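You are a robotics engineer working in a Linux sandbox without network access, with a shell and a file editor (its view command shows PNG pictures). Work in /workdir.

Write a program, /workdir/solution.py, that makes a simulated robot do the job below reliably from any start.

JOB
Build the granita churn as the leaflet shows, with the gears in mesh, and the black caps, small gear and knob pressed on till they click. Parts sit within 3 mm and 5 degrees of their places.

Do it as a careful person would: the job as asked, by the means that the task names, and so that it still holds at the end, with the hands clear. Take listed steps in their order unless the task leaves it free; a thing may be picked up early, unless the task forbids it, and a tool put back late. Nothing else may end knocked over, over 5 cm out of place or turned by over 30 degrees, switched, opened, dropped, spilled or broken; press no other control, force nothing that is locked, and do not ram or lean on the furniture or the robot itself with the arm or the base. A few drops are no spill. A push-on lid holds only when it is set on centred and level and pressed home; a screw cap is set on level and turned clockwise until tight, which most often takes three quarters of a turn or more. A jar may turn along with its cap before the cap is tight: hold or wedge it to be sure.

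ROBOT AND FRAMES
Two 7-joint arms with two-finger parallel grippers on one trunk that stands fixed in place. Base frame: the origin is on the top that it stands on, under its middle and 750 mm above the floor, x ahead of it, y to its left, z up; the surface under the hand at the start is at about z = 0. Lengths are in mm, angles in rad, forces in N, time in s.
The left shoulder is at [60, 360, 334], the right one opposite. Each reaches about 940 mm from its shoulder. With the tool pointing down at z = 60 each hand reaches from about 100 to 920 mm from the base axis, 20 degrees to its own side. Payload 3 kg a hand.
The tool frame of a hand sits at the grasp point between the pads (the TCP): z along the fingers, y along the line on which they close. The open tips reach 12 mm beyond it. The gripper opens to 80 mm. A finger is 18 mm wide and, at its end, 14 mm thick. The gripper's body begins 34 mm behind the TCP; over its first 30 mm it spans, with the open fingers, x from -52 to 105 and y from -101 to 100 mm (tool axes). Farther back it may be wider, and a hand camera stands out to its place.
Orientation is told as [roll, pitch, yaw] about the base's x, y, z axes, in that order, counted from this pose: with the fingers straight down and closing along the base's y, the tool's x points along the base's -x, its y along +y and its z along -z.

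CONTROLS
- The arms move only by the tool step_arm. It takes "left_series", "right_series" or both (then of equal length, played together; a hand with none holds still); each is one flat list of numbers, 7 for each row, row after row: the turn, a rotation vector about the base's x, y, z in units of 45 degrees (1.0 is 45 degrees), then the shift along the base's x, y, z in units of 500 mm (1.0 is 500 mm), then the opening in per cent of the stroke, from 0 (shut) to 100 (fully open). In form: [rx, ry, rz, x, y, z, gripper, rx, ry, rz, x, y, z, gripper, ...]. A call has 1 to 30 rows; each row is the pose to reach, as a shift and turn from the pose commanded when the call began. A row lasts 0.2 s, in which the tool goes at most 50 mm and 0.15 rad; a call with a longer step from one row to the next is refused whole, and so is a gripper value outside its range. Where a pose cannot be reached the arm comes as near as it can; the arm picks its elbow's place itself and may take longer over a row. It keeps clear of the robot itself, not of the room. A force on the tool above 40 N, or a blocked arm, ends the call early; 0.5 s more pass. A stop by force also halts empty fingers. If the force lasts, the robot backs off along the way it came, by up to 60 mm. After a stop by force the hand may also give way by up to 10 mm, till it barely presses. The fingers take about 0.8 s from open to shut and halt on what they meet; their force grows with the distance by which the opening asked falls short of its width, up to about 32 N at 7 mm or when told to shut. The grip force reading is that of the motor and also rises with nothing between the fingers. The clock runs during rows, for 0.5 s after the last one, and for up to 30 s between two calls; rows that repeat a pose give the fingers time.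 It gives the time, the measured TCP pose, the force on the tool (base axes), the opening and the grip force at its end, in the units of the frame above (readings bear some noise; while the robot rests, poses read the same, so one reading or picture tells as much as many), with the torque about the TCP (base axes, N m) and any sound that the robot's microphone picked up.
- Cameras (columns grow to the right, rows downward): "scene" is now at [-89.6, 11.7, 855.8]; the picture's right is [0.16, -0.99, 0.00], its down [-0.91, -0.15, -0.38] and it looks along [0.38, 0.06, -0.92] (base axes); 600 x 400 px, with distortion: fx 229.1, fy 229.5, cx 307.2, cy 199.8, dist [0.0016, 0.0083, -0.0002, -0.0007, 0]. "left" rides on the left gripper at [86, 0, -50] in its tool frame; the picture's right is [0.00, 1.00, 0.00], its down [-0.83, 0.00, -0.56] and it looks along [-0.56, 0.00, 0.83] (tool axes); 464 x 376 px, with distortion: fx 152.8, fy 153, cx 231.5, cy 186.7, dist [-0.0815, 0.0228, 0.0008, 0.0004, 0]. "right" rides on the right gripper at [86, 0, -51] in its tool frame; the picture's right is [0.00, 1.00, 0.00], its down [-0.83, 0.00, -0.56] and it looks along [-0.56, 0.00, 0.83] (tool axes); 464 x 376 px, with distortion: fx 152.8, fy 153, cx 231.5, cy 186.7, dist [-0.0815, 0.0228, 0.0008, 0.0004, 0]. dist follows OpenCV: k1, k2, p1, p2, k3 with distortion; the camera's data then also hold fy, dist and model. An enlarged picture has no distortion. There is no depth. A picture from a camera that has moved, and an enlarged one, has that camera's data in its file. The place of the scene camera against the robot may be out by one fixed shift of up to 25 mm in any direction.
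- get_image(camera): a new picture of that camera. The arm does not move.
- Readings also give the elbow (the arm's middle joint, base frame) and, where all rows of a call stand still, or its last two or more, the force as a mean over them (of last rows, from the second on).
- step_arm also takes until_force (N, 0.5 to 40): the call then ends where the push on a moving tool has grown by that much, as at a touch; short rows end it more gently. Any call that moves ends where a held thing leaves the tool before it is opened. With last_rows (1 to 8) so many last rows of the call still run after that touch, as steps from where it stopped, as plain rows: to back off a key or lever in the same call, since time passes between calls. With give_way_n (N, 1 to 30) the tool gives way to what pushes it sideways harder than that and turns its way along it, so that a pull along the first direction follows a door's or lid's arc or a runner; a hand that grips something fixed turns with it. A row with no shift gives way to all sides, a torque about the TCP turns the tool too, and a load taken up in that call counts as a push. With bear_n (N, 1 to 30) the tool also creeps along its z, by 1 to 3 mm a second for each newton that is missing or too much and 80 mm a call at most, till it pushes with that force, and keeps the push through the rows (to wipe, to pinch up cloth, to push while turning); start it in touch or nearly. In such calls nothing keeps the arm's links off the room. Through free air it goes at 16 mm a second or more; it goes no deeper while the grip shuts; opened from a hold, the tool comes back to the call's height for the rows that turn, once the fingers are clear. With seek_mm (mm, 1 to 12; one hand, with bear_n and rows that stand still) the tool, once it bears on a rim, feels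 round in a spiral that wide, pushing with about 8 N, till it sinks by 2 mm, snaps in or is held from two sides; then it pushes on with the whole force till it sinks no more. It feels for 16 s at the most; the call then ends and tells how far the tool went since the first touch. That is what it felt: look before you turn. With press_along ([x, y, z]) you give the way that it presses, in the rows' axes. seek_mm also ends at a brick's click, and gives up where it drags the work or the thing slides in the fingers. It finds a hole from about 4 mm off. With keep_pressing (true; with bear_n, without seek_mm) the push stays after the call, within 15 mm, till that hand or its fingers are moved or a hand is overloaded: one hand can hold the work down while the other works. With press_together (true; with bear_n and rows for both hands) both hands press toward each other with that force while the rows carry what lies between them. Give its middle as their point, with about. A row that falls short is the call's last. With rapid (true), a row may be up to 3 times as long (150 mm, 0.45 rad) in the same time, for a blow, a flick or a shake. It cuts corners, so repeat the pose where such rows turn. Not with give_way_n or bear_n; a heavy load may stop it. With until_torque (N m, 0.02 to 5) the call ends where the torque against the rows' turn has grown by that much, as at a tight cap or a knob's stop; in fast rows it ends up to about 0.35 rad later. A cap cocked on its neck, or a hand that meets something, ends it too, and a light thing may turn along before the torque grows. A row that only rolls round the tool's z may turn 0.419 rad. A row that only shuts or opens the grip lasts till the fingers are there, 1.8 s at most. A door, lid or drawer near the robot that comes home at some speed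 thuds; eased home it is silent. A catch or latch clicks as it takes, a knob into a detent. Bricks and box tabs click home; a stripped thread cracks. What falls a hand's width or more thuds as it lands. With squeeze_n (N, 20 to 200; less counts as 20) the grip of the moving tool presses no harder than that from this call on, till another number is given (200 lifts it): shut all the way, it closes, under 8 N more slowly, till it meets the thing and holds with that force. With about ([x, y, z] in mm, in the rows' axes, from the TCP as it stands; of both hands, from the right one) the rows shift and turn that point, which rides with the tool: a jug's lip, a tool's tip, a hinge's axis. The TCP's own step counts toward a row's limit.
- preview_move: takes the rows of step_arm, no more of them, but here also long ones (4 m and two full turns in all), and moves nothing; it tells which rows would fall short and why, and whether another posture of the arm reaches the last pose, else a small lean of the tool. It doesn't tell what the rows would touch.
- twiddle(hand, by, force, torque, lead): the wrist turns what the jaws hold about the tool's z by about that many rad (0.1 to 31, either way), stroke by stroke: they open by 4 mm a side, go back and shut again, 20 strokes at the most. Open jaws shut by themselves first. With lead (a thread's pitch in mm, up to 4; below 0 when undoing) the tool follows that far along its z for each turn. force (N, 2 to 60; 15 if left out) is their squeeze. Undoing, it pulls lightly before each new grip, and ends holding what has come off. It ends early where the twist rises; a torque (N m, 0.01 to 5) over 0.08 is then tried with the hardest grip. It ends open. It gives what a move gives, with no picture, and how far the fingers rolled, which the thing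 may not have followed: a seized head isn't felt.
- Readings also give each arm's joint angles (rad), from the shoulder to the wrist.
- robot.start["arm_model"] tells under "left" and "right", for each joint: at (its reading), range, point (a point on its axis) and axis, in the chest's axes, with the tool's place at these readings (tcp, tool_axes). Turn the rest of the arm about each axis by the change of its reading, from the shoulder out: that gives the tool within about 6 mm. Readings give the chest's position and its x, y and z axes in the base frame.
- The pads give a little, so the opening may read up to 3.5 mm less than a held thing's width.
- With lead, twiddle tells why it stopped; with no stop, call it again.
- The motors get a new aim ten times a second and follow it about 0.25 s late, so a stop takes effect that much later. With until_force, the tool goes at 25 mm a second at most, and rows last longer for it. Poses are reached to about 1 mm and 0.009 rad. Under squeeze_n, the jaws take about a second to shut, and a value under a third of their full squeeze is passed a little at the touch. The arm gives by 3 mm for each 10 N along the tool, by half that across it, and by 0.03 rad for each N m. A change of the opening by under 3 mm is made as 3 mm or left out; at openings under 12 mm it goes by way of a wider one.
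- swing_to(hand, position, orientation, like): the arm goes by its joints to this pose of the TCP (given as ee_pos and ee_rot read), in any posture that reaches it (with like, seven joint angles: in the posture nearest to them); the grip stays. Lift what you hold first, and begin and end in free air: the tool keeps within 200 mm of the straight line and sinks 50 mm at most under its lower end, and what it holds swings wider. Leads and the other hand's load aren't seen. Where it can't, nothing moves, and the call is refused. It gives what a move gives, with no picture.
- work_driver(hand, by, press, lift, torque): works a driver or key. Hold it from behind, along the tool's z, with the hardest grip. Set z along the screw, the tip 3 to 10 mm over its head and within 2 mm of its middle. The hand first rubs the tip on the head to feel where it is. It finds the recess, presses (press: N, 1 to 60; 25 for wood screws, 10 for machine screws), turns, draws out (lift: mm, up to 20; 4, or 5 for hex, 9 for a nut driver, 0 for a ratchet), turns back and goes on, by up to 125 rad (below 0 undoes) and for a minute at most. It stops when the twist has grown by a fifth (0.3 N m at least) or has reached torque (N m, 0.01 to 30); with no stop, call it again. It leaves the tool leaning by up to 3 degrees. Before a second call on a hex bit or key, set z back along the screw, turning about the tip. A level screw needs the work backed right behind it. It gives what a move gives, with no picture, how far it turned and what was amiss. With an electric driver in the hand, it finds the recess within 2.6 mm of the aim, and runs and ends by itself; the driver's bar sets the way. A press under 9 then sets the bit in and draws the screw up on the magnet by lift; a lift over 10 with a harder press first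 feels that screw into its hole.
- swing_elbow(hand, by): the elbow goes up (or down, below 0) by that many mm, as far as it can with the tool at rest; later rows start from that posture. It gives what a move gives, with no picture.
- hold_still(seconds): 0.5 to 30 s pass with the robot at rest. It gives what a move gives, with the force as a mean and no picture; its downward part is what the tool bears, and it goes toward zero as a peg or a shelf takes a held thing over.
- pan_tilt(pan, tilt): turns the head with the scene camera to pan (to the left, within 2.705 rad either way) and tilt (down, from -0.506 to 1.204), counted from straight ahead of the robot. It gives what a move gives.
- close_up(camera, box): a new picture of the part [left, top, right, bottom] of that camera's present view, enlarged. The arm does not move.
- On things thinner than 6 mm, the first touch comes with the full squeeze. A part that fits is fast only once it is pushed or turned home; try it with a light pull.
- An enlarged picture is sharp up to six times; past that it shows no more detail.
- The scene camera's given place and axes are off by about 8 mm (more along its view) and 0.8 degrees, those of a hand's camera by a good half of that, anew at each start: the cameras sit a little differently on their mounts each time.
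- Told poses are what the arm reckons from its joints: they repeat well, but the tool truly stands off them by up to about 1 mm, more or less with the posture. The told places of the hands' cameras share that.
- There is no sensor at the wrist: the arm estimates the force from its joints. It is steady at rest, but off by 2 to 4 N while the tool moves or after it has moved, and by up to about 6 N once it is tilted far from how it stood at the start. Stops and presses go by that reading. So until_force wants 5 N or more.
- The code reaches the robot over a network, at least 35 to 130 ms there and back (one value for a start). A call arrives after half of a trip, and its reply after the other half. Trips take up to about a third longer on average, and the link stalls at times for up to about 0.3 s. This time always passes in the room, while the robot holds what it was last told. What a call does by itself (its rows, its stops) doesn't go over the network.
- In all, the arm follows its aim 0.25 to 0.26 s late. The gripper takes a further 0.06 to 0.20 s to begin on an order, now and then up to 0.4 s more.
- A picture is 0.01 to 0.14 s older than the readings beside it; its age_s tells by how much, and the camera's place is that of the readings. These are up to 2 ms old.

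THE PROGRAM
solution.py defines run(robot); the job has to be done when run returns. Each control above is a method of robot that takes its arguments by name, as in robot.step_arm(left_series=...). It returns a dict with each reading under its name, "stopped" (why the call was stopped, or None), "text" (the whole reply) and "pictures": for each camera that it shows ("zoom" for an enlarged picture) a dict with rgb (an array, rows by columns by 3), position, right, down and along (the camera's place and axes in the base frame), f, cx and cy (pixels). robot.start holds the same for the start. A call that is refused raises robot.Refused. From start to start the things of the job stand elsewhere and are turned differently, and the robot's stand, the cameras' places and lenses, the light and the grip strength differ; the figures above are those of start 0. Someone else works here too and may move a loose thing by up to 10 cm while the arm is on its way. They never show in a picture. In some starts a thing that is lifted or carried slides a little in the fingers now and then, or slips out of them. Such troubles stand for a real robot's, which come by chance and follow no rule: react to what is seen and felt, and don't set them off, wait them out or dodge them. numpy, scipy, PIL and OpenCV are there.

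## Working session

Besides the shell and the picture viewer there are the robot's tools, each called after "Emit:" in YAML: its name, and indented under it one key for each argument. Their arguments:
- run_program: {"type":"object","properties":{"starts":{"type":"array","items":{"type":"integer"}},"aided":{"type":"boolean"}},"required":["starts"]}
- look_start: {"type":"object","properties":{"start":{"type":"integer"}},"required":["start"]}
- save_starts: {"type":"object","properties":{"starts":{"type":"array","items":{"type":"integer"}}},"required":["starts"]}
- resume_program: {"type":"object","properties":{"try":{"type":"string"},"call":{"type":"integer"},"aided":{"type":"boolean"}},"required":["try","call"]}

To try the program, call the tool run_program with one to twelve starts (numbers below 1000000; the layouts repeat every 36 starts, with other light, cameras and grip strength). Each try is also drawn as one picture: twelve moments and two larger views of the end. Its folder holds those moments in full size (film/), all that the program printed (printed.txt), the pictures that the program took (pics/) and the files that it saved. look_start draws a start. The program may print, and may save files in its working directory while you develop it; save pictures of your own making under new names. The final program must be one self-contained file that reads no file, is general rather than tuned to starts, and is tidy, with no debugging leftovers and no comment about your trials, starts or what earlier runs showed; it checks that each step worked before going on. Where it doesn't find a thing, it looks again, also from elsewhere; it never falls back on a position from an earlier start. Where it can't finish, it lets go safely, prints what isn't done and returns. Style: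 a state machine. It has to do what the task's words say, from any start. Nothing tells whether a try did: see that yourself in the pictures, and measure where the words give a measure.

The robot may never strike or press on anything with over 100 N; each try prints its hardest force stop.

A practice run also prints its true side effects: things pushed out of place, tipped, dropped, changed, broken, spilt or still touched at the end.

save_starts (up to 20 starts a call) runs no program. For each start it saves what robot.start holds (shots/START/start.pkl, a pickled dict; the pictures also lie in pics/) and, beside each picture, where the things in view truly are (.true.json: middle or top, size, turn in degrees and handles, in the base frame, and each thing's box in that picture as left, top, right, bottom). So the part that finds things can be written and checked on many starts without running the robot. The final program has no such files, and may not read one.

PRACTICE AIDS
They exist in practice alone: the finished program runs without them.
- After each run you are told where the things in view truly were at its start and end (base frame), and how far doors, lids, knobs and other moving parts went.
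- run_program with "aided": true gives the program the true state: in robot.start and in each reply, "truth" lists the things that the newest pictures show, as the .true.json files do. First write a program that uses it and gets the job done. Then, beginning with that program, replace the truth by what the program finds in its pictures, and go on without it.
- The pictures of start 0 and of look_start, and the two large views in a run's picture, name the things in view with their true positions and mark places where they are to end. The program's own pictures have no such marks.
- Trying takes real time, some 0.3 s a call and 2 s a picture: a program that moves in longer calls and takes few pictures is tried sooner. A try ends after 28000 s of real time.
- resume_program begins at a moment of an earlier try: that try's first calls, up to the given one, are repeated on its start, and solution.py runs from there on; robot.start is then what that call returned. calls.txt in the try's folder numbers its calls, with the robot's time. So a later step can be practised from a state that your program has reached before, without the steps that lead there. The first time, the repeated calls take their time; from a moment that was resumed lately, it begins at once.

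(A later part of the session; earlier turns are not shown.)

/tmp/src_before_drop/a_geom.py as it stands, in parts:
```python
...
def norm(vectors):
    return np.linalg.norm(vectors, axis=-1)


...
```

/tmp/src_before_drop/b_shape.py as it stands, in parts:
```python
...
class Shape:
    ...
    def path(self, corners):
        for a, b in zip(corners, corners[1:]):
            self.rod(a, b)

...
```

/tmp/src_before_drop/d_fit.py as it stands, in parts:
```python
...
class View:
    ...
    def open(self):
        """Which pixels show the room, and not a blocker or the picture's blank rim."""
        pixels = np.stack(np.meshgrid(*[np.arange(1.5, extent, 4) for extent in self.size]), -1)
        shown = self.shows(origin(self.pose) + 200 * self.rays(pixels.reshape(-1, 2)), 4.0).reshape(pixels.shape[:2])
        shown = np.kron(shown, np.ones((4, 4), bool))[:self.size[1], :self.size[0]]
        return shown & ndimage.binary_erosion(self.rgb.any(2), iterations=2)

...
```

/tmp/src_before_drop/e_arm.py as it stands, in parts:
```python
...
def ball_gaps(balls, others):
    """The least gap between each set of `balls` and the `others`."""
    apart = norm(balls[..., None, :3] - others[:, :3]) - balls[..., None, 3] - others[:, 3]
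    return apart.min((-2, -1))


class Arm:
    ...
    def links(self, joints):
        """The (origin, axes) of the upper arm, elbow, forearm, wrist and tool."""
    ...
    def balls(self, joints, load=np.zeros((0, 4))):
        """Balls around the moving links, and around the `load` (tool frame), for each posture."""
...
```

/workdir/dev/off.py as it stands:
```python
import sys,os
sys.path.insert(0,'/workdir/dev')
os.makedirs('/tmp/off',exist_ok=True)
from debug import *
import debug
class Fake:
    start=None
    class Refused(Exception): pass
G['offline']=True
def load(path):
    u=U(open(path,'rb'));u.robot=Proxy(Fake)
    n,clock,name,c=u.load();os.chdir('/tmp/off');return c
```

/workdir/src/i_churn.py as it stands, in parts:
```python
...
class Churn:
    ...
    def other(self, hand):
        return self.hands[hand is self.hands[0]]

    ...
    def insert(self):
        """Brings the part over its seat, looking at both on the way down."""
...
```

View /tmp/a.png

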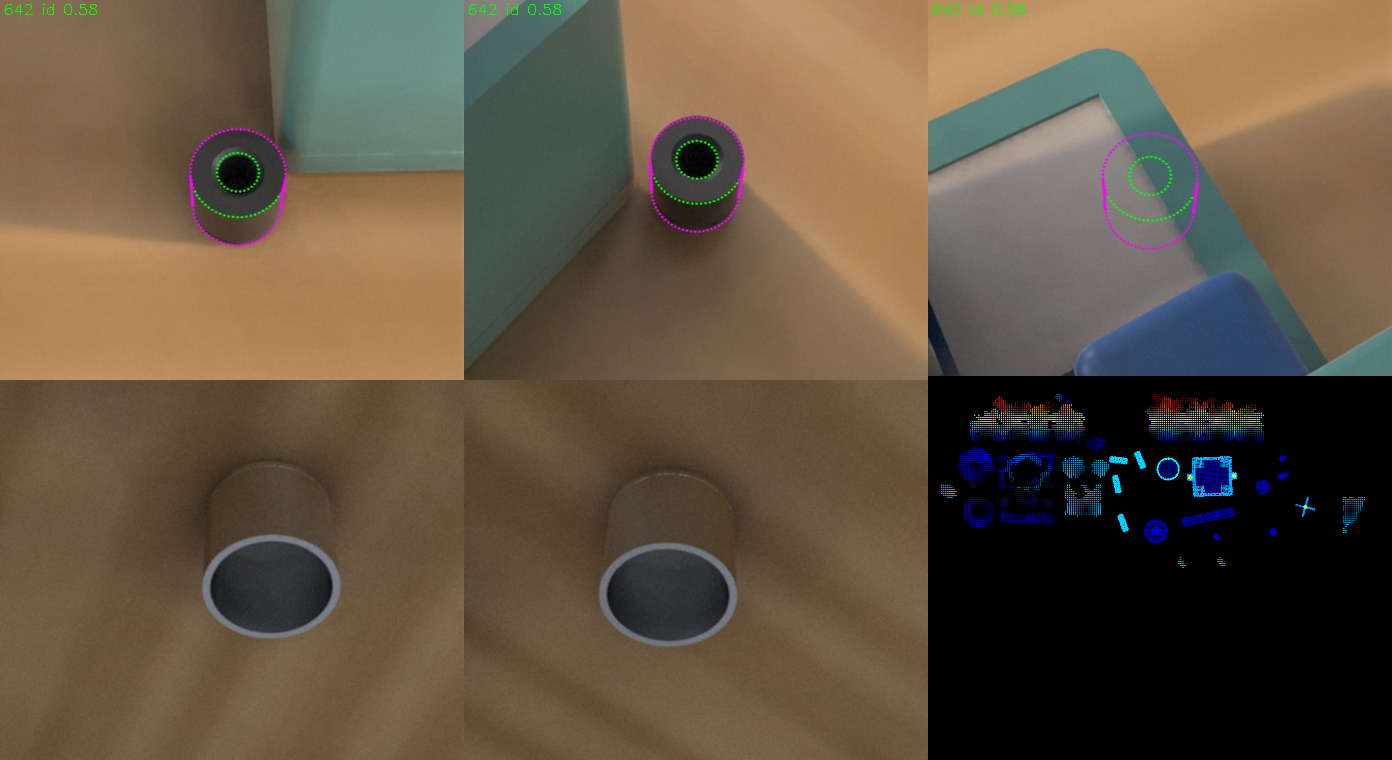

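```bash
cd /workdir && cat src/c_parts.py; sed -n 1,149p src/b_shape.py
```

```text
# ---------------------------------------------------------------- the kit and the hand
# Each part's frame has its origin in the middle of its foot, with z up as it is built in.

ANY = (-999, 999)
# Hue (degrees), saturation and lightness are counted against the bench's wood (see View.colours);
# `tint` is the way in which the tones change at an edge, from whatever lies around to this paint.
Paint = collections.namedtuple('Paint', 'hue saturation lightness tint')
TEAL = Paint((197, 222), (0.25, 9), ANY, (0, -1, -0.2))
BLUE = Paint((222, 255), (0.45, 9), ANY, (0, -0.5, -1))
YELLOW = Paint((72, 95), (0.85, 9), ANY, (0.3, 0, 1))
ORANGE = Paint((42, 71), (0.85, 9), ANY, (0, 1, 0.3))
RED = Paint((5, 42), (0.55, 9), ANY, (0, 1, 0))
BLACK = Paint(ANY, (-1, 0.42), (-9, -0.4), (-1, 0, 0))
WHITE = Paint(ANY, (-1, 0.22), (-0.1, 9), None)
GREY = Paint(ANY, (-1, 0.3), ANY, None)
WOOD = Paint((50, 78), (0.38, 0.76), ANY, None)

QUARTERS = [turn(Z * k * PI / 2) for k in range(4)]

POST_X, AXLE_X, CRANK_RADIUS, BORE = 85.0, 36.9, 15.8, 4.4
FLOOR_Z, SLOT_Y, BRIDGE_Z, BRIDGE_THICKNESS, GEAR_THICKNESS = 12.0, 56.2, 140.5, 9.0, 12.0
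CRANK_TO_TOOTH = np.radians(1.8)
FOOT_RADIUS = 100.0


def stand_shape():
    """The posts lie along x; the yellow badge faces -y."""
    shape = Shape(TEAL)
    for pose in QUARTERS:
        for rim in ([(74, -68, 85), (74, 68, 85)], [(66.9, -67, 85), (66.9, 67, 85)]):
            shape.path(carry(pose, rim))
        shape.rod(*carry(pose, [(70, 70, 2), (70, 70, 83)]), 4.0)
        shape.block((66.9, -72, 0), (74, 72, 85), pose)
    shape.block((-67, -67, 0), (67, 67, FLOOR_Z))
    for side in (1, -1):
        shape.rounded_block((side * 72, -11.7, 46), (side * 95.3, 11.7, 83.4), 2.0)
    shape.bare()
    for pose in QUARTERS:
        shape.block((34, 34, 0), (66.9, 66.9, 84), pose)
    for side in (1, -1):
        shape.turned([(6.5, 84), (6.5, BRIDGE_Z), (4, BRIDGE_Z), (4, 161), (2.8, 163)], side * POST_X, plain=(0, 3))
    return shape


def pack_shape():
    shape = Shape(BLUE)
    shape.rounded_block((-33.05, -10.05, 0), (33.05, 10.05, 94.1), 3.0)
    return shape


def striped_pack_shape():
    """The stripes are not quite in the middle, which tells a fallen pack's top from its foot."""
    shape = pack_shape()
    for y, z, half in itertools.product((10.1, -10.1), (23.7, 37.8, 52, 66.1), (2.1, -2.1)):
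        shape.rod((-24, y, z + half), (24, y, z + half))
    return shape


def can_shape():
    shape = Shape(GREY)
    for z, radius in ((0, 42), (105, 42), (105, 39.9)):
        shape.ring((0, 0, z), radius)
    shape.rod((0, 0, 0), (0, 0, 105), 42)
    shape.cone(0, 0, 42, 0, 42, 3)
    for angle in np.arange(18) * PI / 9:
        shape.block((39.9, -7.2, 0), (41.3, 7.2, 105), turn(Z * angle))
    return shape


def paddle_shape():
    shape = Shape(GREY)
    shape.turned([(5, 77.7), (5, 134.6), (4, 134.6), (4, 147.2), (2.8, 149)], plain=(0, 3))
    shape.cone(0, 0, 5, 0, 5, 77.7)
    for pose in QUARTERS:
        shape.block((0, -1.5, 0), (37.3, 1.5, 77.7), pose)
        for y in (1.5, -1.5):
            shape.path(carry(pose, [(6, y, 77.7), (37.3, y, 77.7), (37.3, y, 4)]))
            shape.path(carry(pose, [(6, y, 0), (34, y, 0)]))
    return shape


def lid_shape():
    shape = Shape(WHITE)
    shape.turned([(44, 7), (44, 10.3), (14, 10.3), (14, 27)])
    shape.ring((0, 0, 27), 5.6)
    shape.ring((0, 0, 0), 37)
    shape.cone(0, 0, 37, 0, 39.3, 7)
    return shape


def bridge_shape():
    """The axle of the large gear stands on +x."""
    shape, top = Shape(TEAL), BRIDGE_THICKNESS
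    shape.rounded_block((-99.2, -15.05, 0), (99.2, 15.05, top - 0.2), 0.0)
    shape.bare()
    for x, radius in ((0, 5.8), (POST_X, 4.5), (-POST_X, 4.5)):
        shape.ring((x, 0, top - 0.2), radius)
    shape.turned([(8.05, top - 0.2), (8.05, top + 0.9), (4, top + 0.9), (4, 23.5), (2.8, 25.3)], AXLE_X, plain=(0, 3))
    return shape


def cap_shape():
    shape = Shape(BLACK)
    shape.turned([(10, 0), (10, 16), (8, 18)])
    shape.ring((0, 0, 0), BORE)
    return shape


def add_teeth(shape, count, root, tip, half, phase=0.0):
    for angle in phase + np.arange(count) * 2 * PI / count:
        pose, top = turn(Z * angle), GEAR_THICKNESS - 0.9
        shape.path(carry(pose, [(tip, 0, 0.9), (tip, 0, top)]))
        for side in (1, -1):
            shape.path(carry(pose, [(root + 0.5, side * half, top), (tip, side * 0.3, top)]))
        flank = [(root - 1, half), (root + 0.5, half), (tip, 0.3)]
        shape.hull(carry(pose, [(x, side * y, z) for x, y in flank for side in (1, -1) for z in (0.9, top)]))


def small_gear_shape():
    """A tooth points along x."""
    shape = Shape(ORANGE)
    shape.turned([(9.65, 0), (9.65, GEAR_THICKNESS)], plain=(0, 1))
    shape.turned([(8.5, GEAR_THICKNESS), (8.5, 20.5), (7, 22)], plain=(0,))
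    shape.ring((0, 0, 0), BORE)
    add_teeth(shape, 12, 9.65, 13.7, 1.4)
    return shape


def large_gear_shape():
    """The crank pin stands on +x."""
    shape = Shape(YELLOW)
    shape.turned([(21.65, 0), (21.65, GEAR_THICKNESS)], plain=(0,))
    shape.ring((0, 0, GEAR_THICKNESS), BORE)
    add_teeth(shape, 24, 21.65, 25.7, 1.1, CRANK_TO_TOOTH)
    shape.bare()
    shape.turned([(3, GEAR_THICKNESS), (3, 24), (2, 25.6)], CRANK_RADIUS, plain=(1,))
    return shape


def knob_shape():
    """The bore is in the narrow end, at the origin."""
    shape = Shape(RED)
    shape.turned([(8.5, 0), (8.4, 14.5), (9.5, 28.5), (6.2, 33)], plain=(1, 2))
    return shape


def trunk_shape(shoulders):
    """The camera's mast and the arms' feet, which overhang the bench."""
    shape = Shape()
    shape.turned([(45, 0), (45, 85)])
    shape.rounded_block((-92, -27, 83), (74, 27, 107), 0.0)
    shape.rod((0, 0, 105), (-140, 0, 800), 16)
    for x, y, _ in shoulders:
        shape.turned([(73, 0), (70, 33), (FOOT_RADIUS, 33), (FOOT_RADIUS, 260)], x, y)
        shape.rounded_block((x - 150, y - 92, 0), (x - 12, y + 92, 25), 0.0)
        shape.rounded_block((x - 140, y - 72, 25), (x - 20, y + 72, 80), 0.0)
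    return shape


@functools.cache
def hand_shape(gap):
    """The gripper with its camera, in the tool's frame."""
    shape = Shape()
    for side in (1, -1):
        for sections in ([(9, 0, 14.5, 11.7), (9.5, 0, 17, -7)],
                         [(9.5, 8, 17, -7), (10.5, 10, 26, -25), (10.5, 10, 26.5, -36)]):
            shape.hull([(x, side * (gap / 2 + y), z) for half, inner, outer, z in sections
                        for x in (half, -half) for y in (inner, outer)])
    body = [(14, 92, -34.5), (19, 101, -50), (20, 104, -101), (32, 35, -101)]
    shape.hull([(a * x, b * y, z) for x, y, z in body for a in (1, -1) for b in (1, -1)])
    shape.block((-52, -17, -88), (-20, 17, -44))
    for half, section in ((16, [(92, -47), (109, -72), (90, -86), (73, -61)]),
                          (12, [(25, -102), (25, -88), (82, -66), (85, -80)])):
        shape.hull([(x, y, z) for x, z in section for y in (half, -half)])
    shape.cone(0, 0, 48, -240, 46, -101)
    return shape


@functools.cache
def hand_corners(gap):
    """The points of the gripper that can come nearest to the bench."""
    corners = [(x, side * (gap / 2 + y), 11.7) for x in (9, -9) for y in (0, 14.5) for side in (1, -1)]
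    corners += [(x, y, z) for x, half, z in ((14, 92, -34.5), (-14, 92, -34.5), (19, 101, -50), (-19, 101, -50),
                                             (-52, 17, -44), (-52, 17, -88), (92, 16, -47), (109, 16, -72))
                for y in (half, -half)]
    return np.vstack([corners, circle(12) * 47 - Z * 101])


# ---------------------------------------------------------------- shapes

class Shape:
    """A rigid thing: rods and rings give its edges in a picture, convex solids give its bulk.

    Its `paint` holds for the solids that are added before bare() is called.
    """

    def __init__(self, paint=None):
        self.rods, self.rings, self.solids = [], [], []
        self.paint, self.painted = paint, np.inf

    def bare(self):
        self.painted = len(self.solids)

    def moved(self, pose):
        """The same shape, told in another frame."""
        shape, axes = Shape(self.paint), pose[:3, :3]
        shape.painted = self.painted
        shape.rods = [(carry(pose, a), carry(pose, b), *radii) for a, b, *radii in self.rods]
        shape.rings = [(carry(pose, centre), radius, axes @ own) for centre, radius, own in self.rings]
        shape.solids = [(normals @ axes.T, offsets + normals @ axes.T @ origin(pose)) for normals, offsets in self.solids]
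        return shape

    def rod(self, a, b, radius_a=0.0, radius_b=None):
        """A cone's two outlines; with no radius, a crease."""
        self.rods.append((np.array(a, float), np.array(b, float), radius_a,
                          radius_a if radius_b is None else radius_b))

    def path(self, corners):
        for a, b in zip(corners, corners[1:]):
            self.rod(a, b)

    def ring(self, centre, radius):
        self.rings.append((np.array(centre, float), radius, np.eye(3)))

    def block(self, low, high, pose=np.eye(4)):
        normals = np.vstack([np.eye(3), -np.eye(3)]) @ pose[:3, :3].T
        offsets = np.r_[np.maximum(low, high), -np.minimum(low, high)]
        self.solids.append((normals, offsets + normals @ origin(pose)))

    def hull(self, corners):
        planes = np.unique(ConvexHull(corners).equations.round(5), axis=0)
        self.solids.append((planes[:, :3], -planes[:, 3]))

    def rounded_block(self, low, high, radius):
        """A block with rounded edges, and its outline."""
        low, high = np.minimum(low, high) + radius, np.maximum(low, high) - radius
        corners = np.array(list(itertools.product(*zip(low, high))))
        for a, b in itertools.combinations(corners, 2):
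            if np.count_nonzero(a != b) == 1:
                self.rod(a, b, radius)
        normals = unit(np.array([n for n in itertools.product((-1.0, 0, 1), repeat=3) if any(n)]))
        self.solids.append((normals, (normals @ corners.T).max(1) + 0.92 * radius))

    def cone(self, x, y, radius_a, z_a, radius_b, z_b):
        around = circle(20)
        normals = np.vstack([unit(around * (z_b - z_a) + Z * (radius_a - radius_b)), Z, -Z])
        rim = np.array([x, y, z_a]) + around * radius_a * 0.987
        self.solids.append((normals, np.r_[(normals[:-2] * rim).sum(1), z_b, -z_a]))

    def turned(self, profile, x=0.0, y=0.0, plain=()):
        """A body of revolution from (radius, z) pairs, bottom first; `plain` pairs show no crease."""
        for index, (radius, z) in enumerate(profile):
            if index not in plain:
                self.ring((x, y, z), radius)
        for (radius_a, z_a), (radius_b, z_b) in zip(profile, profile[1:]):
            if z_b > z_a:
                self.rod((x, y, z_a), (x, y, z_b), radius_a, radius_b)
                self.cone(x, y, radius_a, z_a, radius_b, z_b)

    def edges(self, eye, spacing):
        """Points on the edges as seen from `eye`, hidden or not, and the edges' directions."""
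        points, directions = [np.zeros((0, 3))], [np.zeros((0, 3))]
        for a, b, radius_a, radius_b in self.rods:
            length = np.linalg.norm(b - a)
            lines = [(a, b)] if radius_a == radius_b == 0 else outlines(a, b, radius_a, radius_b, eye)
            count = max(1, round(length / spacing))
            for start, end in lines:
                points.append(start + np.outer((np.arange(count) + 0.5) / count, end - start))
                directions.append(np.tile(unit(end - start), (count, 1)))
        for centre, radius, axes in self.rings:
            around = circle(max(8, round(2 * PI * radius / spacing)), 0.1) @ axes.T
            points.append(centre + radius * around)
            directions.append(np.cross(axes[:, 2], around))
        return np.vstack(points), np.vstack(directions)

    def hits(self, points, eye, margin):
        """For each solid, grown by `margin`: the share of the way from `eye` to each point at which it is met."""
        rays, shares = points - eye, []
        for normals, offsets in self.solids:
            speed = normals @ rays.T
            when = (offsets + margin - normals @ eye)[:, None] / np.where(np.abs(speed) < 1e-9, 1e-9, speed)
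            enter = np.where(speed < 0, when, 0).max(0)
            leave = np.where(speed >= 0, when, np.inf).min(0)
            shares.append(np.where((0 < enter) & (enter < leave), enter, np.inf))
        return np.array(shares).reshape(len(self.solids), len(points))

    def hides(self, points, eye, margin=-0.15):
        return (self.hits(points, eye, margin) < 1).any(0)

    def shows_paint(self, points, eye):
        """Whether the line of sight through each point first meets a painted solid."""
        shares = self.hits(points, eye, 0.0)
        return np.isfinite(shares.min(0)) & (shares.argmin(0) < self.painted)

    def skin(self):
        """Points all over the shape's surface, a few millimetres apart."""
        eyes = 1e4 * np.vstack([np.eye(3), -np.eye(3)]) + 1.0
        outline = np.vstack([self.edges(eye, 3.0)[0] for eye in eyes[:2]])
        low, high = outline.min(0), outline.max(0)
        points = [outline]
        for axis, eye in zip(itertools.cycle(range(3)), eyes):
            spans = [[low[i]] if i == axis else np.arange(low[i] + 1, high[i], 5.0) for i in range(3)]
            grid = np.stack(np.meshgrid(*spans), -1).reshape(-1, 3)
            share = self.hits(grid, eye, 0.0).min(0)
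            met = np.isfinite(share)
            points.append(eye + (grid[met] - eye) * share[met, None])
        return thinned(np.vstack(points), 3.0)

    def distance(self, points):
        """A lower bound of each point's distance from the shape; below 0 inside it."""
        return np.min([(normals @ points.T - offsets[:, None]).max(0) for normals, offsets in self.solids], 0)


def thinned(points, cell):
    return points[np.unique(np.round(points / cell).astype(int), axis=0, return_index=True)[1]]


def as_balls(points, radius):
    return np.c_[points, np.full(len(points), radius)]


def outlines(a, b, radius_a, radius_b, eye):
    """The two lines along which a cone is seen edge-on."""
    length = np.linalg.norm(b - a)
    axis = (b - a) / length
    height = (eye - a) @ axis
    across = eye - a - height * axis
    cosine = (radius_a + (radius_b - radius_a) * height / length) / max(np.linalg.norm(across), 1e-9)
    if abs(cosine) >= 1:
        return []
    across = unit(across)
    sideways = np.cross(axis, across) * np.sqrt(1 - cosine ** 2)
    return [(a + radius_a * out, b + radius_b * out)
            for out in (across * cosine + sideways, across * cosine - sideways)]
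```

```bash
cd /workdir && python3 - <<'E'
import json,glob,collections
T=collections.defaultdict(list)
for f in glob.glob('shots/*/pics/*.true.json')+glob.glob('shots/*/*.true.json'):
    d=json.load(open(f));d=d if isinstance(d,list) else d.get('things',d)
    for t in d:
        if 'foot_top_z' in t: T[t['name']].append((t['foot_top_z'][1],t.get('size')))
for k,v in T.items(): print(k,len(v),max(x[0] for x in v),v[0][1])
E
python3 - <<'E'
import sys;sys.path.insert(0,'/workdir/dev')
import pickle
v=pickle.load(open('/workdir/runs/043_start139/views.pkl','rb'))
for n,l in v[2].items():
    for p,t in l:
        if p[1]>150: print(n,p,t['foot_top_z'],t.get('size'))
E
tail -5 runs/043_start139/log.txt | cut -c1-200
```

```text
churn stand 108 163.0 [192.0, 149.0, 163.0]
chiller pack 429 94.0 [66.0, 20.0, 94.0]
freezing can 108 105.0 [84.0, 84.0, 105.0]
churn paddle 105 149.0 [74.0, 74.0, 149.0]
can lid 108 27.0 [86.0, 86.0, 27.0]
gear bridge 108 26.0 [198.0, 30.0, 26.0]
large gear 108 26.0 [51.0, 51.0, 26.0]
locking cap 210 18.0 [20.0, 20.0, 18.0]
small gear 108 22.0 [27.0, 27.0, 22.0]
crank knob 108 19.0 [19.0, 19.0, 33.0]
leaflet 96 265.0 [420.0, 193.0, 265.0]
press spindle 45 58.0 [28.0, 28.0, 54.0]
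handwheel 21 18.0 [54.0, 54.0, 18.0]
granita pot 48 55.0 [47.0, 47.0, 55.0]
spindle holder 6 30.0 [48.0, 48.0, 30.0]
pot lid 6 17.0 [54.0, 54.0, 17.0]
leaflet [632. 320. 133.] [0.0, 265.0] [420.0, 193.0, 265.0]
press stand [380. 320. 101.] [0.0, 201.0] [200.0, 200.0, 201.0]
press yoke [230. 320.  10.] [0.0, 20.0] [198.0, 30.0, 20.0]
 840.2 TROUBLE the left arm was stopped on its way: stopped (left hand): the force on the tool passed its limit at 40 N (the readings are from after the stop); the commanded pose is now the measured o
 840.2 STATE give_up 9 cap calls 639
 841.3    step_ r (1, [0.0, 0.0, 0.0], 28)  -> [279.2, -560.3, 600.1] F [0.0, -1.8, 0.8] gap 28.2  {'stops so far': '1, the hardest at 40 N'}
 843.6    swing l   -> [426.6, 489.6, 386.3] F [0.6, -1.9, 0.4] gap 79.8  {'stops so far': '1, the hardest at 40 N'}
 845.8    swing l   -> [259.9, 489.9, 620.3] F [0.4, -1.2, 0.0] gap 79.8  {'stops so far': '1, the hardest at 40 N'}
```

View /workdir/runs/043_start139/film/11_846s.png

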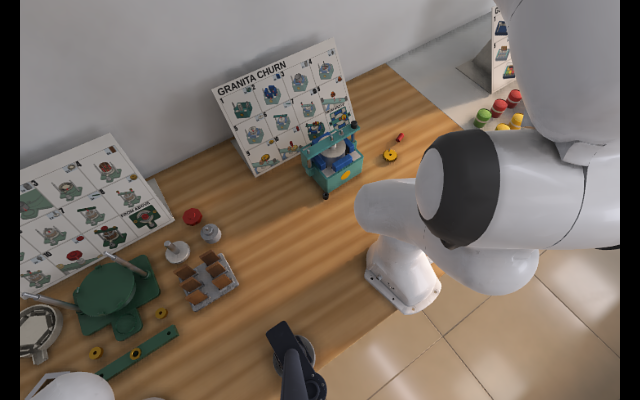

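```bash
cd /workdir && n=$(grep -n "STATE choose 3" runs/043_start101/log.txt | head -1 | cut -d: -f1); sed -n "$n,\$p" runs/043_start101/log.txt | grep -v "fit_load\|STATE recover" | sed 's/   */ /g' | cut -c1-250 | head -64; ls runs/043_start101/ck | tail -30 | head -14
```

```text
 268.1 STATE choose 3 chiller pack calls 210
 268.1 plan chiller pack right cost 6.88 grasp 66 2.8 fetch 4.39 [108. 225. 95. 0. -36. 98.] bring 2.49 [ 262. -300. 95. 0. -36. 180.] cpu 3.5
 268.1 STATE approach 3 chiller pack calls 210
 273.8 swing r -> [427.8, 96.0, 286.4] F [0.6, 0.5, -1.5] gap 79.7 
 275.5 swing r -> [294.5, 198.2, 281.8] F [-0.2, -0.3, -0.8] gap 79.7 
 277.4 swing r -> [131.1, 159.5, 225.2] F [2.3, -1.1, 0.5] gap 79.7 
 277.4 settle [-0.23 1.89 -2.96] at [107.26 228.7 5. ] 0.68
 277.4 STATE grasp 3 chiller pack calls 215
 278.6 step_ r (1, [0.0, 0.0, 0.0], 78) -> [131.2, 159.4, 225.0] F [2.3, -1.2, 0.3] gap 79.7 
 279.9 step_ r (4, [-23.8, 67.3, -95.2], 78) -> [107.8, 226.3, 129.8] F [2.2, 0.4, -1.6] gap 79.7 
 279.9 settle [-0.36 -0.34 1.86] at [106.93 228.34 6.85] 0.69
 281.8 step_ r (6, [-0.6, 0.1, -30.0], 78) {'until_force': 8.0} -> [107.3, 226.8, 99.4] F [1.8, 2.3, -1.3] gap 79.7 
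 282.7 step_ r (2, [-0.1, -0.4, -4.6], 78) -> [106.7, 226.2, 94.9] F [1.9, 0.1, -0.2] gap 79.7 
 284.8 step_ r (1, [0.0, 0.0, 0.0], 0) -> [106.9, 226.1, 94.9] F [2.1, 0.0, -0.2] gap 65.6 
 284.8 STATE carry 3 chiller pack calls 222
 286.1 step_ r (3, [0.0, 0.0, 34.9], 0) -> [106.8, 226.1, 129.9] F [1.7, 0.6, -3.1] gap 65.6 
 287.6 step_ r (5, [24.7, -67.2, 94.9], 0) -> [131.4, 158.3, 224.6] F [1.5, 0.3, 0.4] gap 65.6 
 287.6 REFUSED swing_to it found no way there; nothing moved [346. 131. 291.] [ 0.84 -0.02 0.12 2.37 -1.48 0.18 0.33]
 287.6 REFUSED swing_to it found no way there; nothing moved [417. 55. 288.] [ 0.69 -0.09 0.14 2.44 -1.24 0.34 -0.02]
 287.6 REFUSED swing_to it found no way there; nothing moved [303. 139. 280.] [ 0.87 -0.03 0.14 2.4 -1.55 0.12 0.61]
 287.6 REFUSED swing_to it found no way there; nothing moved [309. 161. 307.] [ 0.94 -0.03 0.1 2.34 -1.53 0.2 0.34]
 287.6 TROUBLE the right arm found no clear way
 287.6 STATE route 3 chiller pack calls 225
 287.6 plan chiller pack right cost 6.88 grasp 66 2.8 fetch 4.39 [108. 225. 95. 0. -36. 98.] bring 2.91 [ 262. -301. 95. -0. -35. 150.] cpu 1.9
 287.6 STATE carry 3 chiller pack calls 225
 287.6 REFUSED swing_to it found no way there; nothing moved [364. 114. 295.] [ 0.83 -0.05 0.08 2.39 -1.44 0.17 0.42]
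 287.6 REFUSED swing_to it found no way there; nothing moved [436. 28. 293.] [ 0.69 -0.12 0.09 2.47 -1.19 0.32 0.1 ]
 287.6 REFUSED swing_to it found no way there; nothing moved [319. 125. 285.] [ 0.86 -0.05 0.1 2.42 -1.52 0.11 0.68]
 287.6 REFUSED swing_to it found no way there; nothing moved [325. 148. 311.] [ 0.94 -0.05 0.07 2.36 -1.5 0.19 0.41]
 287.6 TROUBLE the right arm found no clear way
 287.6 STATE route 3 chiller pack calls 226
 287.6 plan chiller pack right cost 6.88 grasp 66 2.8 fetch 4.39 [108. 225. 95. 0. -36. 98.] bring 3.58 [ 262. -319. 95. -0. -35. -150.] cpu 2.0
 287.6 STATE carry 3 chiller pack calls 226
 287.6 REFUSED swing_to it found no way there; nothing moved [329. 135. 289.] [ 0.97 -0.03 0.02 2.38 -1.58 0.18 0.29]
 287.6 REFUSED swing_to it found no way there; nothing moved [398. 67. 289.] [ 0.87 -0.1 0. 2.45 -1.38 0.34 -0.07]
 287.6 REFUSED swing_to it found no way there; nothing moved [296. 163. 306.] [ 1.04 -0.04 0.02 2.35 -1.61 0.2 0.31]
 287.6 REFUSED swing_to it found no way there; nothing moved [402. -6. 299.] [ 0.84 -0.25 0.05 2.57 -1.19 0.58 -0.5 ]
 287.6 TROUBLE the right arm found no clear way
 287.6 STATE route 3 chiller pack calls 227
 287.6 TROUBLE there is nowhere to take the chiller pack
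 287.6 STATE route 3 chiller pack calls 227
 287.6 plan chiller pack right cost 6.88 grasp 66 2.8 fetch 4.39 [108. 225. 95. 0. -36. 98.] bring 2.49 [ 262. -300. 95. -0. -35. 180.] cpu 1.9
 287.6 STATE carry 3 chiller pack calls 227
 287.6 REFUSED swing_to it found no way there; nothing moved [346. 131. 291.] [ 0.84 -0.02 0.12 2.37 -1.48 0.18 0.33]
 287.6 REFUSED swing_to it found no way there; nothing moved [417. 55. 289.] [ 0.69 -0.09 0.14 2.44 -1.24 0.34 -0.02]
 287.6 REFUSED swing_to it found no way there; nothing moved [302. 138. 281.] [ 0.87 -0.03 0.14 2.4 -1.55 0.12 0.61]
 287.6 REFUSED swing_to it found no way there; nothing moved [309. 160. 308.] [ 0.94 -0.03 0.1 2.34 -1.53 0.2 0.34]
 287.6 TROUBLE the right arm found no clear way
 287.6 STATE route 3 chiller pack calls 228
 287.6 plan chiller pack right cost 6.88 grasp 66 2.8 fetch 4.39 [108. 225. 95. 0. -36. 98.] bring 2.91 [ 261. -301. 95. -0. -35. 150.] cpu 2.0
 287.6 STATE carry 3 chiller pack calls 228
 287.6 REFUSED swing_to it found no way there; nothing moved [364. 114. 295.] [ 0.83 -0.05 0.08 2.39 -1.44 0.17 0.42]
 287.6 REFUSED swing_to it found no way there; nothing moved [436. 28. 293.] [ 0.68 -0.12 0.09 2.47 -1.19 0.32 0.1 ]
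 287.6 REFUSED swing_to it found no way there; nothing moved [319. 125. 285.] [ 0.86 -0.05 0.1 2.42 -1.52 0.11 0.68]
 287.6 REFUSED swing_to it found no way there; nothing moved [325. 148. 311.] [ 0.94 -0.05 0.07 2.36 -1.5 0.19 0.41]
 287.6 TROUBLE the right arm found no clear way
 287.6 STATE route 3 chiller pack calls 229
 287.6 plan chiller pack right cost 6.88 grasp 66 2.8 fetch 4.39 [108. 225. 95. 0. -36. 98.] bring 3.58 [ 262. -319. 95. -0. -35. -150.] cpu 1.7
 287.6 STATE carry 3 chiller pack calls 229
 287.6 REFUSED swing_to it found no way there; nothing moved [329. 135. 289.] [ 0.97 -0.03 0.02 2.38 -1.58 0.18 0.29]
 287.6 REFUSED swing_to it found no way there; nothing moved [398. 67. 289.] [ 0.87 -0.1 0. 2.45 -1.38 0.34 -0.07]
 287.6 REFUSED swing_to it found no way there; nothing moved [296. 163. 306.] [ 1.04 -0.04 0.02 2.35 -1.61 0.2 0.31]
 287.6 REFUSED swing_to it found no way there; nothing moved [402. -6. 299.] [ 0.84 -0.25 0.05 2.57 -1.19 0.58 -0.5 ]
 287.6 TROUBLE the right arm found no clear way
0222_carry.pkl
0225_carry.pkl
0225_recover.pkl
0226_carry.pkl
0226_recover.pkl
0227_carry.pkl
0227_recover.pkl
0228_carry.pkl
0228_recover.pkl
0229_carry.pkl
0229_recover.pkl
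0230_carry.pkl
0230_recover.pkl
0231_carry.pkl
```

```bash
cd /workdir && for r in 63 71; do n=$(grep -n "TROUBLE" runs/043_start$r/log.txt | head -1 | cut -d: -f1); sed -n "$((n-11)),$((n+22))p" runs/043_start$r/log.txt | grep  "plan\|settle\|NEW\|cand\|TROUB\|ident" | sed 's/   */ /g' | cut -c1-200; echo; done; grep -h settle runs/04[03]*/log.txt | awk '{print $NF}' | sort -n | head -20 | tr '\n' ' '
```

```text
 346.6 plan can right cost 4.15 grasp 4 2.5 fetch 2.57 [426. 137. 107. 0. 0. 105.] bring 1.58 [ 378. -26. 119. 0. 0. -125.] cpu 0.8
 351.5 settle [-0.92 -1.78 0. ] at [384.36 126.82 -75. ] 0.78
 355.1 NEW freezing can [436.0, 116.0, 53.0] 15.0 0 was [[386, 127, 53]]
 355.1 settle [-2.14 2.35 0. ] at [386.07 129.5 -75. ] 0.09
 355.1 TROUBLE the can is not where it was
 367.7 cand can [(0.95, 0, [435, 116, 0]), (0.34, 1, [555, 201, -87]), (0.32, 1, [617, 37, -145]), (0.27, 1, [434, 127, -89]), (0.26, 1, [576, 101, 49]), (0.24, 1, [580, 56, 99]), (0.23, 1, [553, 140,
 376.7 identify can 3 0.82 (0, array([435.03, 116.5 , 0. , 0. , 0. , 0. ]))
 376.7 plan can right cost 4.15 grasp 4 2.5 fetch 2.57 [ 425. 156. 107. 0. 0. -165.] bring 1.58 [ 378. -26. 119. 0. 0. -125.] cpu 0.8
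 384.5 settle [-0.08 -0.22 0. ] at [435.01 116.27 15. ] 0.79

 473.0 settle [ 2.03 -0.32 -1.18] at [168.65 -60.65 164.02] 0.74
 476.9 NEW gear bridge [128.0, -121.0, 13.0] 159.0 0 was [[170, -62, 13]]
 476.9 settle [ 1.19 -2.09 -0.03] at [168.09 -58.31 163.99] 0.0
 476.9 TROUBLE the bridge is not where it was
 496.2 cand bridge [(0.89, 0, [129, -120, 160]), (0.51, 0, [87, -104, 160]), (0.49, 0, [164, -133, 160]), (0.38, 0, [208, -149, -20]), (0.36, 0, [49, -90, 160])]
 507.3 identify bridge 3 0.88 (0, array([ 128.33, -120.04, 0. , 0. , 0. , 159.57]))
 507.3 plan bridge left cost 2.92 grasp 30 0.5 fetch 1.67 [ 127. -120. 15. 0. 11. -20.] bring 1.26 [ 409. -33. 155. 0. 11. -100.] cpu 0.4

0.0 0.0 0.09 0.18 0.2 0.22 0.23 0.23 0.24 0.24 0.26 0.26 0.27 0.27 0.31 0.34 0.39 0.43 0.44 0.44 
```

```bash
cd /workdir && grep -n "plan\|REFUSED\|TROUBLE\|swing" runs/043_start101/log.txt | awk -F: '$1>60' | sed 's/   */ /g' | cut -c1-200 | grep -B7 -A3 "TROUBLE" | head -50; cd dev; python3 - <<'E'
from off import *
c=load('/workdir/runs/043_start101/ck/0225_carry.pkl')
h=c.hand;q=h.joints;print(q,h.arm.limits.T,c.plan.fetch.posture)
b=h.arm.balls(q,h.load)
for name,o in (('mast',MAST_BALLS),('other',c.other(h).arm.column),('own',h.arm.column)):
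    print(name,np.round([ball_gaps(x[None],o) for x in b]))
print(h.reading['right_elbow'],h.arm.links(q)[2][0], norm(h.arm.links(q)[2][0]-c.other(h).arm.shoulder))
print({k:v for k,v in h.reading.items() if 'allow' in k})
E
```

```text
185: 196.8 swing r -> [179.0, 70.6, 215.9] F [2.6, -0.9, -1.1] gap 79.7 
186: 196.8 REFUSED swing_to it found no way there; nothing moved [ 74. 129. 219.] [ 0.85 0.03 0.64 2.34 0.21 0.87 -2.14]
187: 196.8 REFUSED swing_to it found no way there; nothing moved [ 74. 129. 219.] [ 0.85 0.03 0.64 2.34 0.21 0.87 -2.14]
188: 197.9 swing r -> [149.1, 81.2, 211.4] F [2.7, 0.5, -1.4] gap 79.7 
189: 197.9 REFUSED swing_to it found no way there; nothing moved [ 74. 129. 219.] [ 0.85 0.03 0.64 2.34 0.21 0.87 -2.14]
190: 199.6 swing r -> [174.5, 78.8, 210.7] F [1.4, -1.5, -1.6] gap 79.7 
191: 199.6 REFUSED swing_to it found no way there; nothing moved [ 74. 129. 219.] [ 0.85 0.03 0.64 2.34 0.21 0.87 -2.14]
192: 199.6 TROUBLE the right arm found no clear way
197: 200.8 plan chiller pack right cost 4.53 grasp 20 0.5 fetch 2.42 [ 74. 129. 89. -0. 11. 20.] bring 2.11 [420. -13. 101. 0. 11. 95.] cpu 1.2
199: 200.8 REFUSED swing_to it found no way there; nothing moved [ 74. 129. 219.] [1.1 0.03 0.39 2.34 0.22 0.87 0.99]
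200: 204.6 swing r -> [172.1, 84.3, 208.4] F [2.2, -0.1, -1.6] gap 29.1 
201: 204.6 REFUSED swing_to it found no way there; nothing moved [ 74. 129. 219.] [1.1 0.03 0.39 2.34 0.22 0.87 0.99]
202: 204.6 REFUSED swing_to it found no way there; nothing moved [ 74. 129. 219.] [1.1 0.03 0.39 2.34 0.22 0.87 0.99]
203: 206.7 swing r -> [170.0, 87.7, 207.6] F [0.7, -1.0, -0.3] gap 29.1 
204: 206.7 REFUSED swing_to it found no way there; nothing moved [ 74. 129. 219.] [1.1 0.03 0.39 2.34 0.22 0.87 0.99]
205: 206.7 REFUSED swing_to it found no way there; nothing moved [ 74. 129. 219.] [1.1 0.03 0.39 2.34 0.22 0.87 0.99]
206: 208.5 swing r -> [168.8, 90.0, 206.5] F [1.9, -0.2, -1.7] gap 29.1 
207: 208.5 REFUSED swing_to it found no way there; nothing moved [ 74. 129. 219.] [1.1 0.03 0.39 2.34 0.22 0.87 0.99]
208: 208.5 TROUBLE the right arm found no clear way
213: 209.3 plan chiller pack right cost 4.69 grasp 20 0.0 fetch 2.99 [ 74. 129. 88. 0. 0. -160.] bring 1.7 [420. -13. 99. 0. 0. 95.] cpu 1.3
215: 209.3 REFUSED swing_to it found no way there; nothing moved [143. 140. 217.] [ 0.02 0.23 1.4 2.34 -0.32 0.79 -1.85]
216: 212.5 swing r -> [189.2, 83.7, 182.5] F [1.8, -0.3, 1.0] gap 29.1 
217: 212.5 REFUSED swing_to it found no way there; nothing moved [143. 140. 217.] [ 0.02 0.23 1.4 2.34 -0.32 0.79 -1.85]
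218: 212.5 REFUSED swing_to it found no way there; nothing moved [143. 140. 217.] [ 0.02 0.23 1.4 2.34 -0.32 0.79 -1.85]
219: 214.2 swing r -> [199.1, 80.8, 169.4] F [1.3, 1.0, -2.0] gap 29.1 
220: 214.2 REFUSED swing_to it found no way there; nothing moved [143. 140. 217.] [ 0.02 0.23 1.4 2.34 -0.32 0.79 -1.85]
221: 214.2 REFUSED swing_to it found no way there; nothing moved [143. 140. 217.] [ 0.02 0.23 1.4 2.34 -0.32 0.79 -1.85]
222: 215.7 swing r -> [205.1, 81.9, 165.2] F [1.0, -1.8, -1.0] gap 29.1 
223: 215.7 REFUSED swing_to it found no way there; nothing moved [143. 140. 217.] [ 0.02 0.23 1.4 2.34 -0.32 0.79 -1.85]
224: 215.7 TROUBLE the right arm found no clear way
229: 216.5 plan chiller pack right cost 4.78 grasp 20 0.0 fetch 3.08 [ 74. 129. 88. 0. 0. 20.] bring 1.7 [420. -13. 99. 0. 0. 95.] cpu 1.5
231: 216.5 REFUSED swing_to it found no way there; nothing moved [143. 140. 218.] [ 0.02 0.22 1.39 2.34 -0.3 0.79 1.28]
232: 220.8 swing r -> [197.0, 83.4, 172.5] F [1.7, 0.0, -0.7] gap 29.1 
233: 220.8 REFUSED swing_to it found no way there; nothing moved [143. 140. 218.] [ 0.02 0.22 1.39 2.34 -0.3 0.79 1.28]
234: 220.8 REFUSED swing_to it found no way there; nothing moved [143. 140. 218.] [ 0.02 0.22 1.39 2.34 -0.3 0.79 1.28]
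235: 222.7 swing r -> [195.4, 84.5, 178.9] F [2.0, -0.6, -2.4] gap 29.1 
236: 222.7 REFUSED swing_to it found no way there; nothing moved [143. 140. 218.] [ 0.02 0.22 1.39 2.34 -0.3 0.79 1.28]
237: 222.7 REFUSED swing_to it found no way there; nothing moved [143. 140. 218.] [ 0.02 0.22 1.39 2.34 -0.3 0.79 1.28]
238: 224.0 swing r -> [194.3, 86.0, 182.6] F [2.2, -0.6, -2.0] gap 29.1 
239: 224.0 REFUSED swing_to it found no way there; nothing moved [143. 140. 218.] [ 0.02 0.22 1.39 2.34 -0.3 0.79 1.28]
240: 224.0 TROUBLE the right arm found no clear way
245: 224.8 plan chiller pack right cost 4.97 grasp 66 0.2 fetch 3.26 [ 74. 129. 88. 0. 0. 110.] bring 1.7 [420. -13. 99. 0. 0. 5.] cpu 1.8
247: 229.3 swing r -> [142.8, 139.8, 217.7] F [3.6, -0.3, -0.6] gap 29.1 
262: 243.2 swing r -> [277.5, 80.4, 227.9] F [0.6, 0.7, -2.8] gap 65.6 
--
300: 273.8 swing r -> [427.8, 96.0, 286.4] F [0.6, 0.5, -1.5] gap 79.7 
301: 275.5 swing r -> [294.5, 198.2, 281.8] F [-0.2, -0.3, -0.8] gap 79.7 
302: 277.4 swing r -> [131.1, 159.5, 225.2] F [2.3, -1.1, 0.5] gap 79.7 
316: 287.6 REFUSED swing_to it found no way there; nothing moved [346. 131. 291.] [ 0.84 -0.02 0.12 2.37 -1.48 0.18 0.33]
317: 287.6 REFUSED swing_to it found no way there; nothing moved [417. 55. 288.] [ 0.69 -0.09 0.14 2.44 -1.24 0.34 -0.02]
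[ 1.13  0.18  0.05  2.24 -2.08 -0.34  1.66] [[-2.86 -1.73 -2.86  0.1  -2.86 -0.58 -3.65]
 [ 2.86  1.73  2.86  3.04  2.86  3.12  2.08]] [ 1.01  0.18  0.19  2.22 -2.19 -0.32  1.76]
mast [283. 280. 260. 191. 280. 208. 198. 195. 220. 226. 210. 215. 140. 132. 132. 206. 210. 212. 189. 199. 199. 175. 185. 184. 161. 168. 170. 157. 161. 168. 203. 199. 202. 205. 189. 186. 197. 195. 173.
 170. 182. 181. 159. 156. 157. 165. 156. 153. 153. 161. 199. 195. 194. 199. 183. 181. 188. 167. 166. 174. 153. 151. 162. 153. 150. 149. 154. 193. 197. 179. 179. 164. 165. 150. 150. 147. 147. 207.
 167. 124.  87. 127. 178. 135. 206. 171.]
other [559. 563. 547. 495. 537. 445. 385. 335. 335. 310. 247. 209. 223. 184. 151. 148. 138. 132. 146. 130. 127. 143. 126. 122. 141. 123. 120. 139. 129. 119. 151. 151. 145. 138. 147. 146. 127. 127. 143.
 142. 123. 123. 141. 139. 137. 124. 140. 138. 136. 123. 151. 151. 150. 141. 146. 145. 129. 142. 141. 125. 140. 139. 123. 139. 139. 138. 128. 150. 143. 145. 144. 141. 138. 139. 138. 138. 136. 148.
 133. 125. 126. 225. 103. 122. 137. 127.]
own [-42.  38. 115. 178. 178. 224. 231. 239. 221. 237. 266. 311. 260. 282. 312. 440. 452. 460. 429. 445. 455. 424. 441. 450. 420. 442. 445. 419. 432. 445. 438. 443. 452. 461. 432. 439. 459. 461. 427.
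 433. 454. 456. 422. 428. 433. 448. 421. 428. 431. 447. 444. 448. 447. 457. 443. 442. 457. 437. 437. 452. 432. 432. 448. 428. 432. 431. 441. 447. 454. 442. 443. 437. 440. 432. 433. 431. 433. 384.
 367. 352. 343. 314. 402. 400. 424. 414.]
[114.8, -235.0, 630.0] [234.56  58.04 397.02] 354.5710093779091
{"right joints allow a turn about the tool's z of": [0.524, -5.934]}
```

```bash
cd /workdir && sed -n 646,660p runs/043_start66/calls.txt | cut -c1-200; ls runs/043_start66/pics | grep json | sed -n 205,235p | tr '\n' ' '; cat runs/043_start66/pics/$(ls runs/043_start66/pics | grep json | tail -1) | head -c 900; ls -d runs/*/ck | wc -l; ls runs | tr '\n' ' '; du -sh runs; df -h /workdir | tail -1
```

```text
646 756.3 s swing_to
647 758.7 s swing_to
648 758.8 s preview_move
649 758.9 s close_up
650 759.0 s close_up
651 759.1 s close_up
652 760.2 s step_arm
653 761.0 s step_arm
654 761.8 s step_arm
655 761.9 s close_up
656 762.0 s close_up
657 762.1 s close_up
658 763.2 s step_arm
659 764.4 s step_arm
660 766.2 s swing_to
665_zoom.json 671_zoom.json 683_zoom.json 686_zoom.json 690_zoom.json 693_zoom.json 697_zoom.json 698_zoom.json 699_zoom.json 703_zoom.json 704_zoom.json 705_zoom.json 709_zoom.json 711_zoom.json 714_zoom.json 715_zoom.json 718_zoom.json 719_zoom.json 720_zoom.json 722_zoom.json 723_zoom.json 724_zoom.json 735_zoom.json 736_zoom.json 739_zoom.json 740_zoom.json 744_zoom.json 748_zoom.json 750_zoom.json 752_zoom.json 754_zoom.json {"position": [162.0, -194.9, 238.5], "right": [-0.5173, 0.8558, -0.0009], "down": [0.8548, 0.5166, -0.05], "along": [-0.0423, -0.0267, -0.9988], "f": 525.7, "cx": 241.4, "cy": -43.4, "age_s": 0.098}58
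003_start0 004_start0 005_start0 006_start0 007_start0 007_start10 007_start2 007_start6 008_start0 009_start0 010_start0 011_start0 012_start0 013_start0 014_start0 015_start0 016_start0 017_start0 018_start0 019_start0 020_start0 021_start6 022_start0 023_start0 024_start0 025_start1 025_start2 026_start2 027_start2 028_start2 029_start2 030_start2 031_start2 032_start2 033_start2 034_start39 034_start41 034_start42 034_start44 034_start45 034_start46 034_start47 034_start51 034_start56 034_start58 034_start65 034_start67 035_start41 035_start42 035_start51 035_start65 035_start67 035_start69 035_start70 036_start40 036_start43 036_start48 036_start49 036_start50 036_start52 036_start75 037_start75 037_start77 037_start78 037_start80 037_start81 037_start82 037_start83 038_start82 039_start72 039_start73 039_start74 039_start89 039_start90 039_start91 039_start93 040_start103 040_start105 040_start106 040_start78 040_start82 040_start91 040_start93 041_start123 041_start128 041_start130 041_start131 041_start132 041_start133 041_start134 042_start133 042_start36 042_start37 042_start38 042_start53 042_start54 043_start101 043_start139 043_start63 043_start64 043_start66 043_start68 043_start71 9.7G	runs
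/dev/vda        252G   12G   71G  14% /
```

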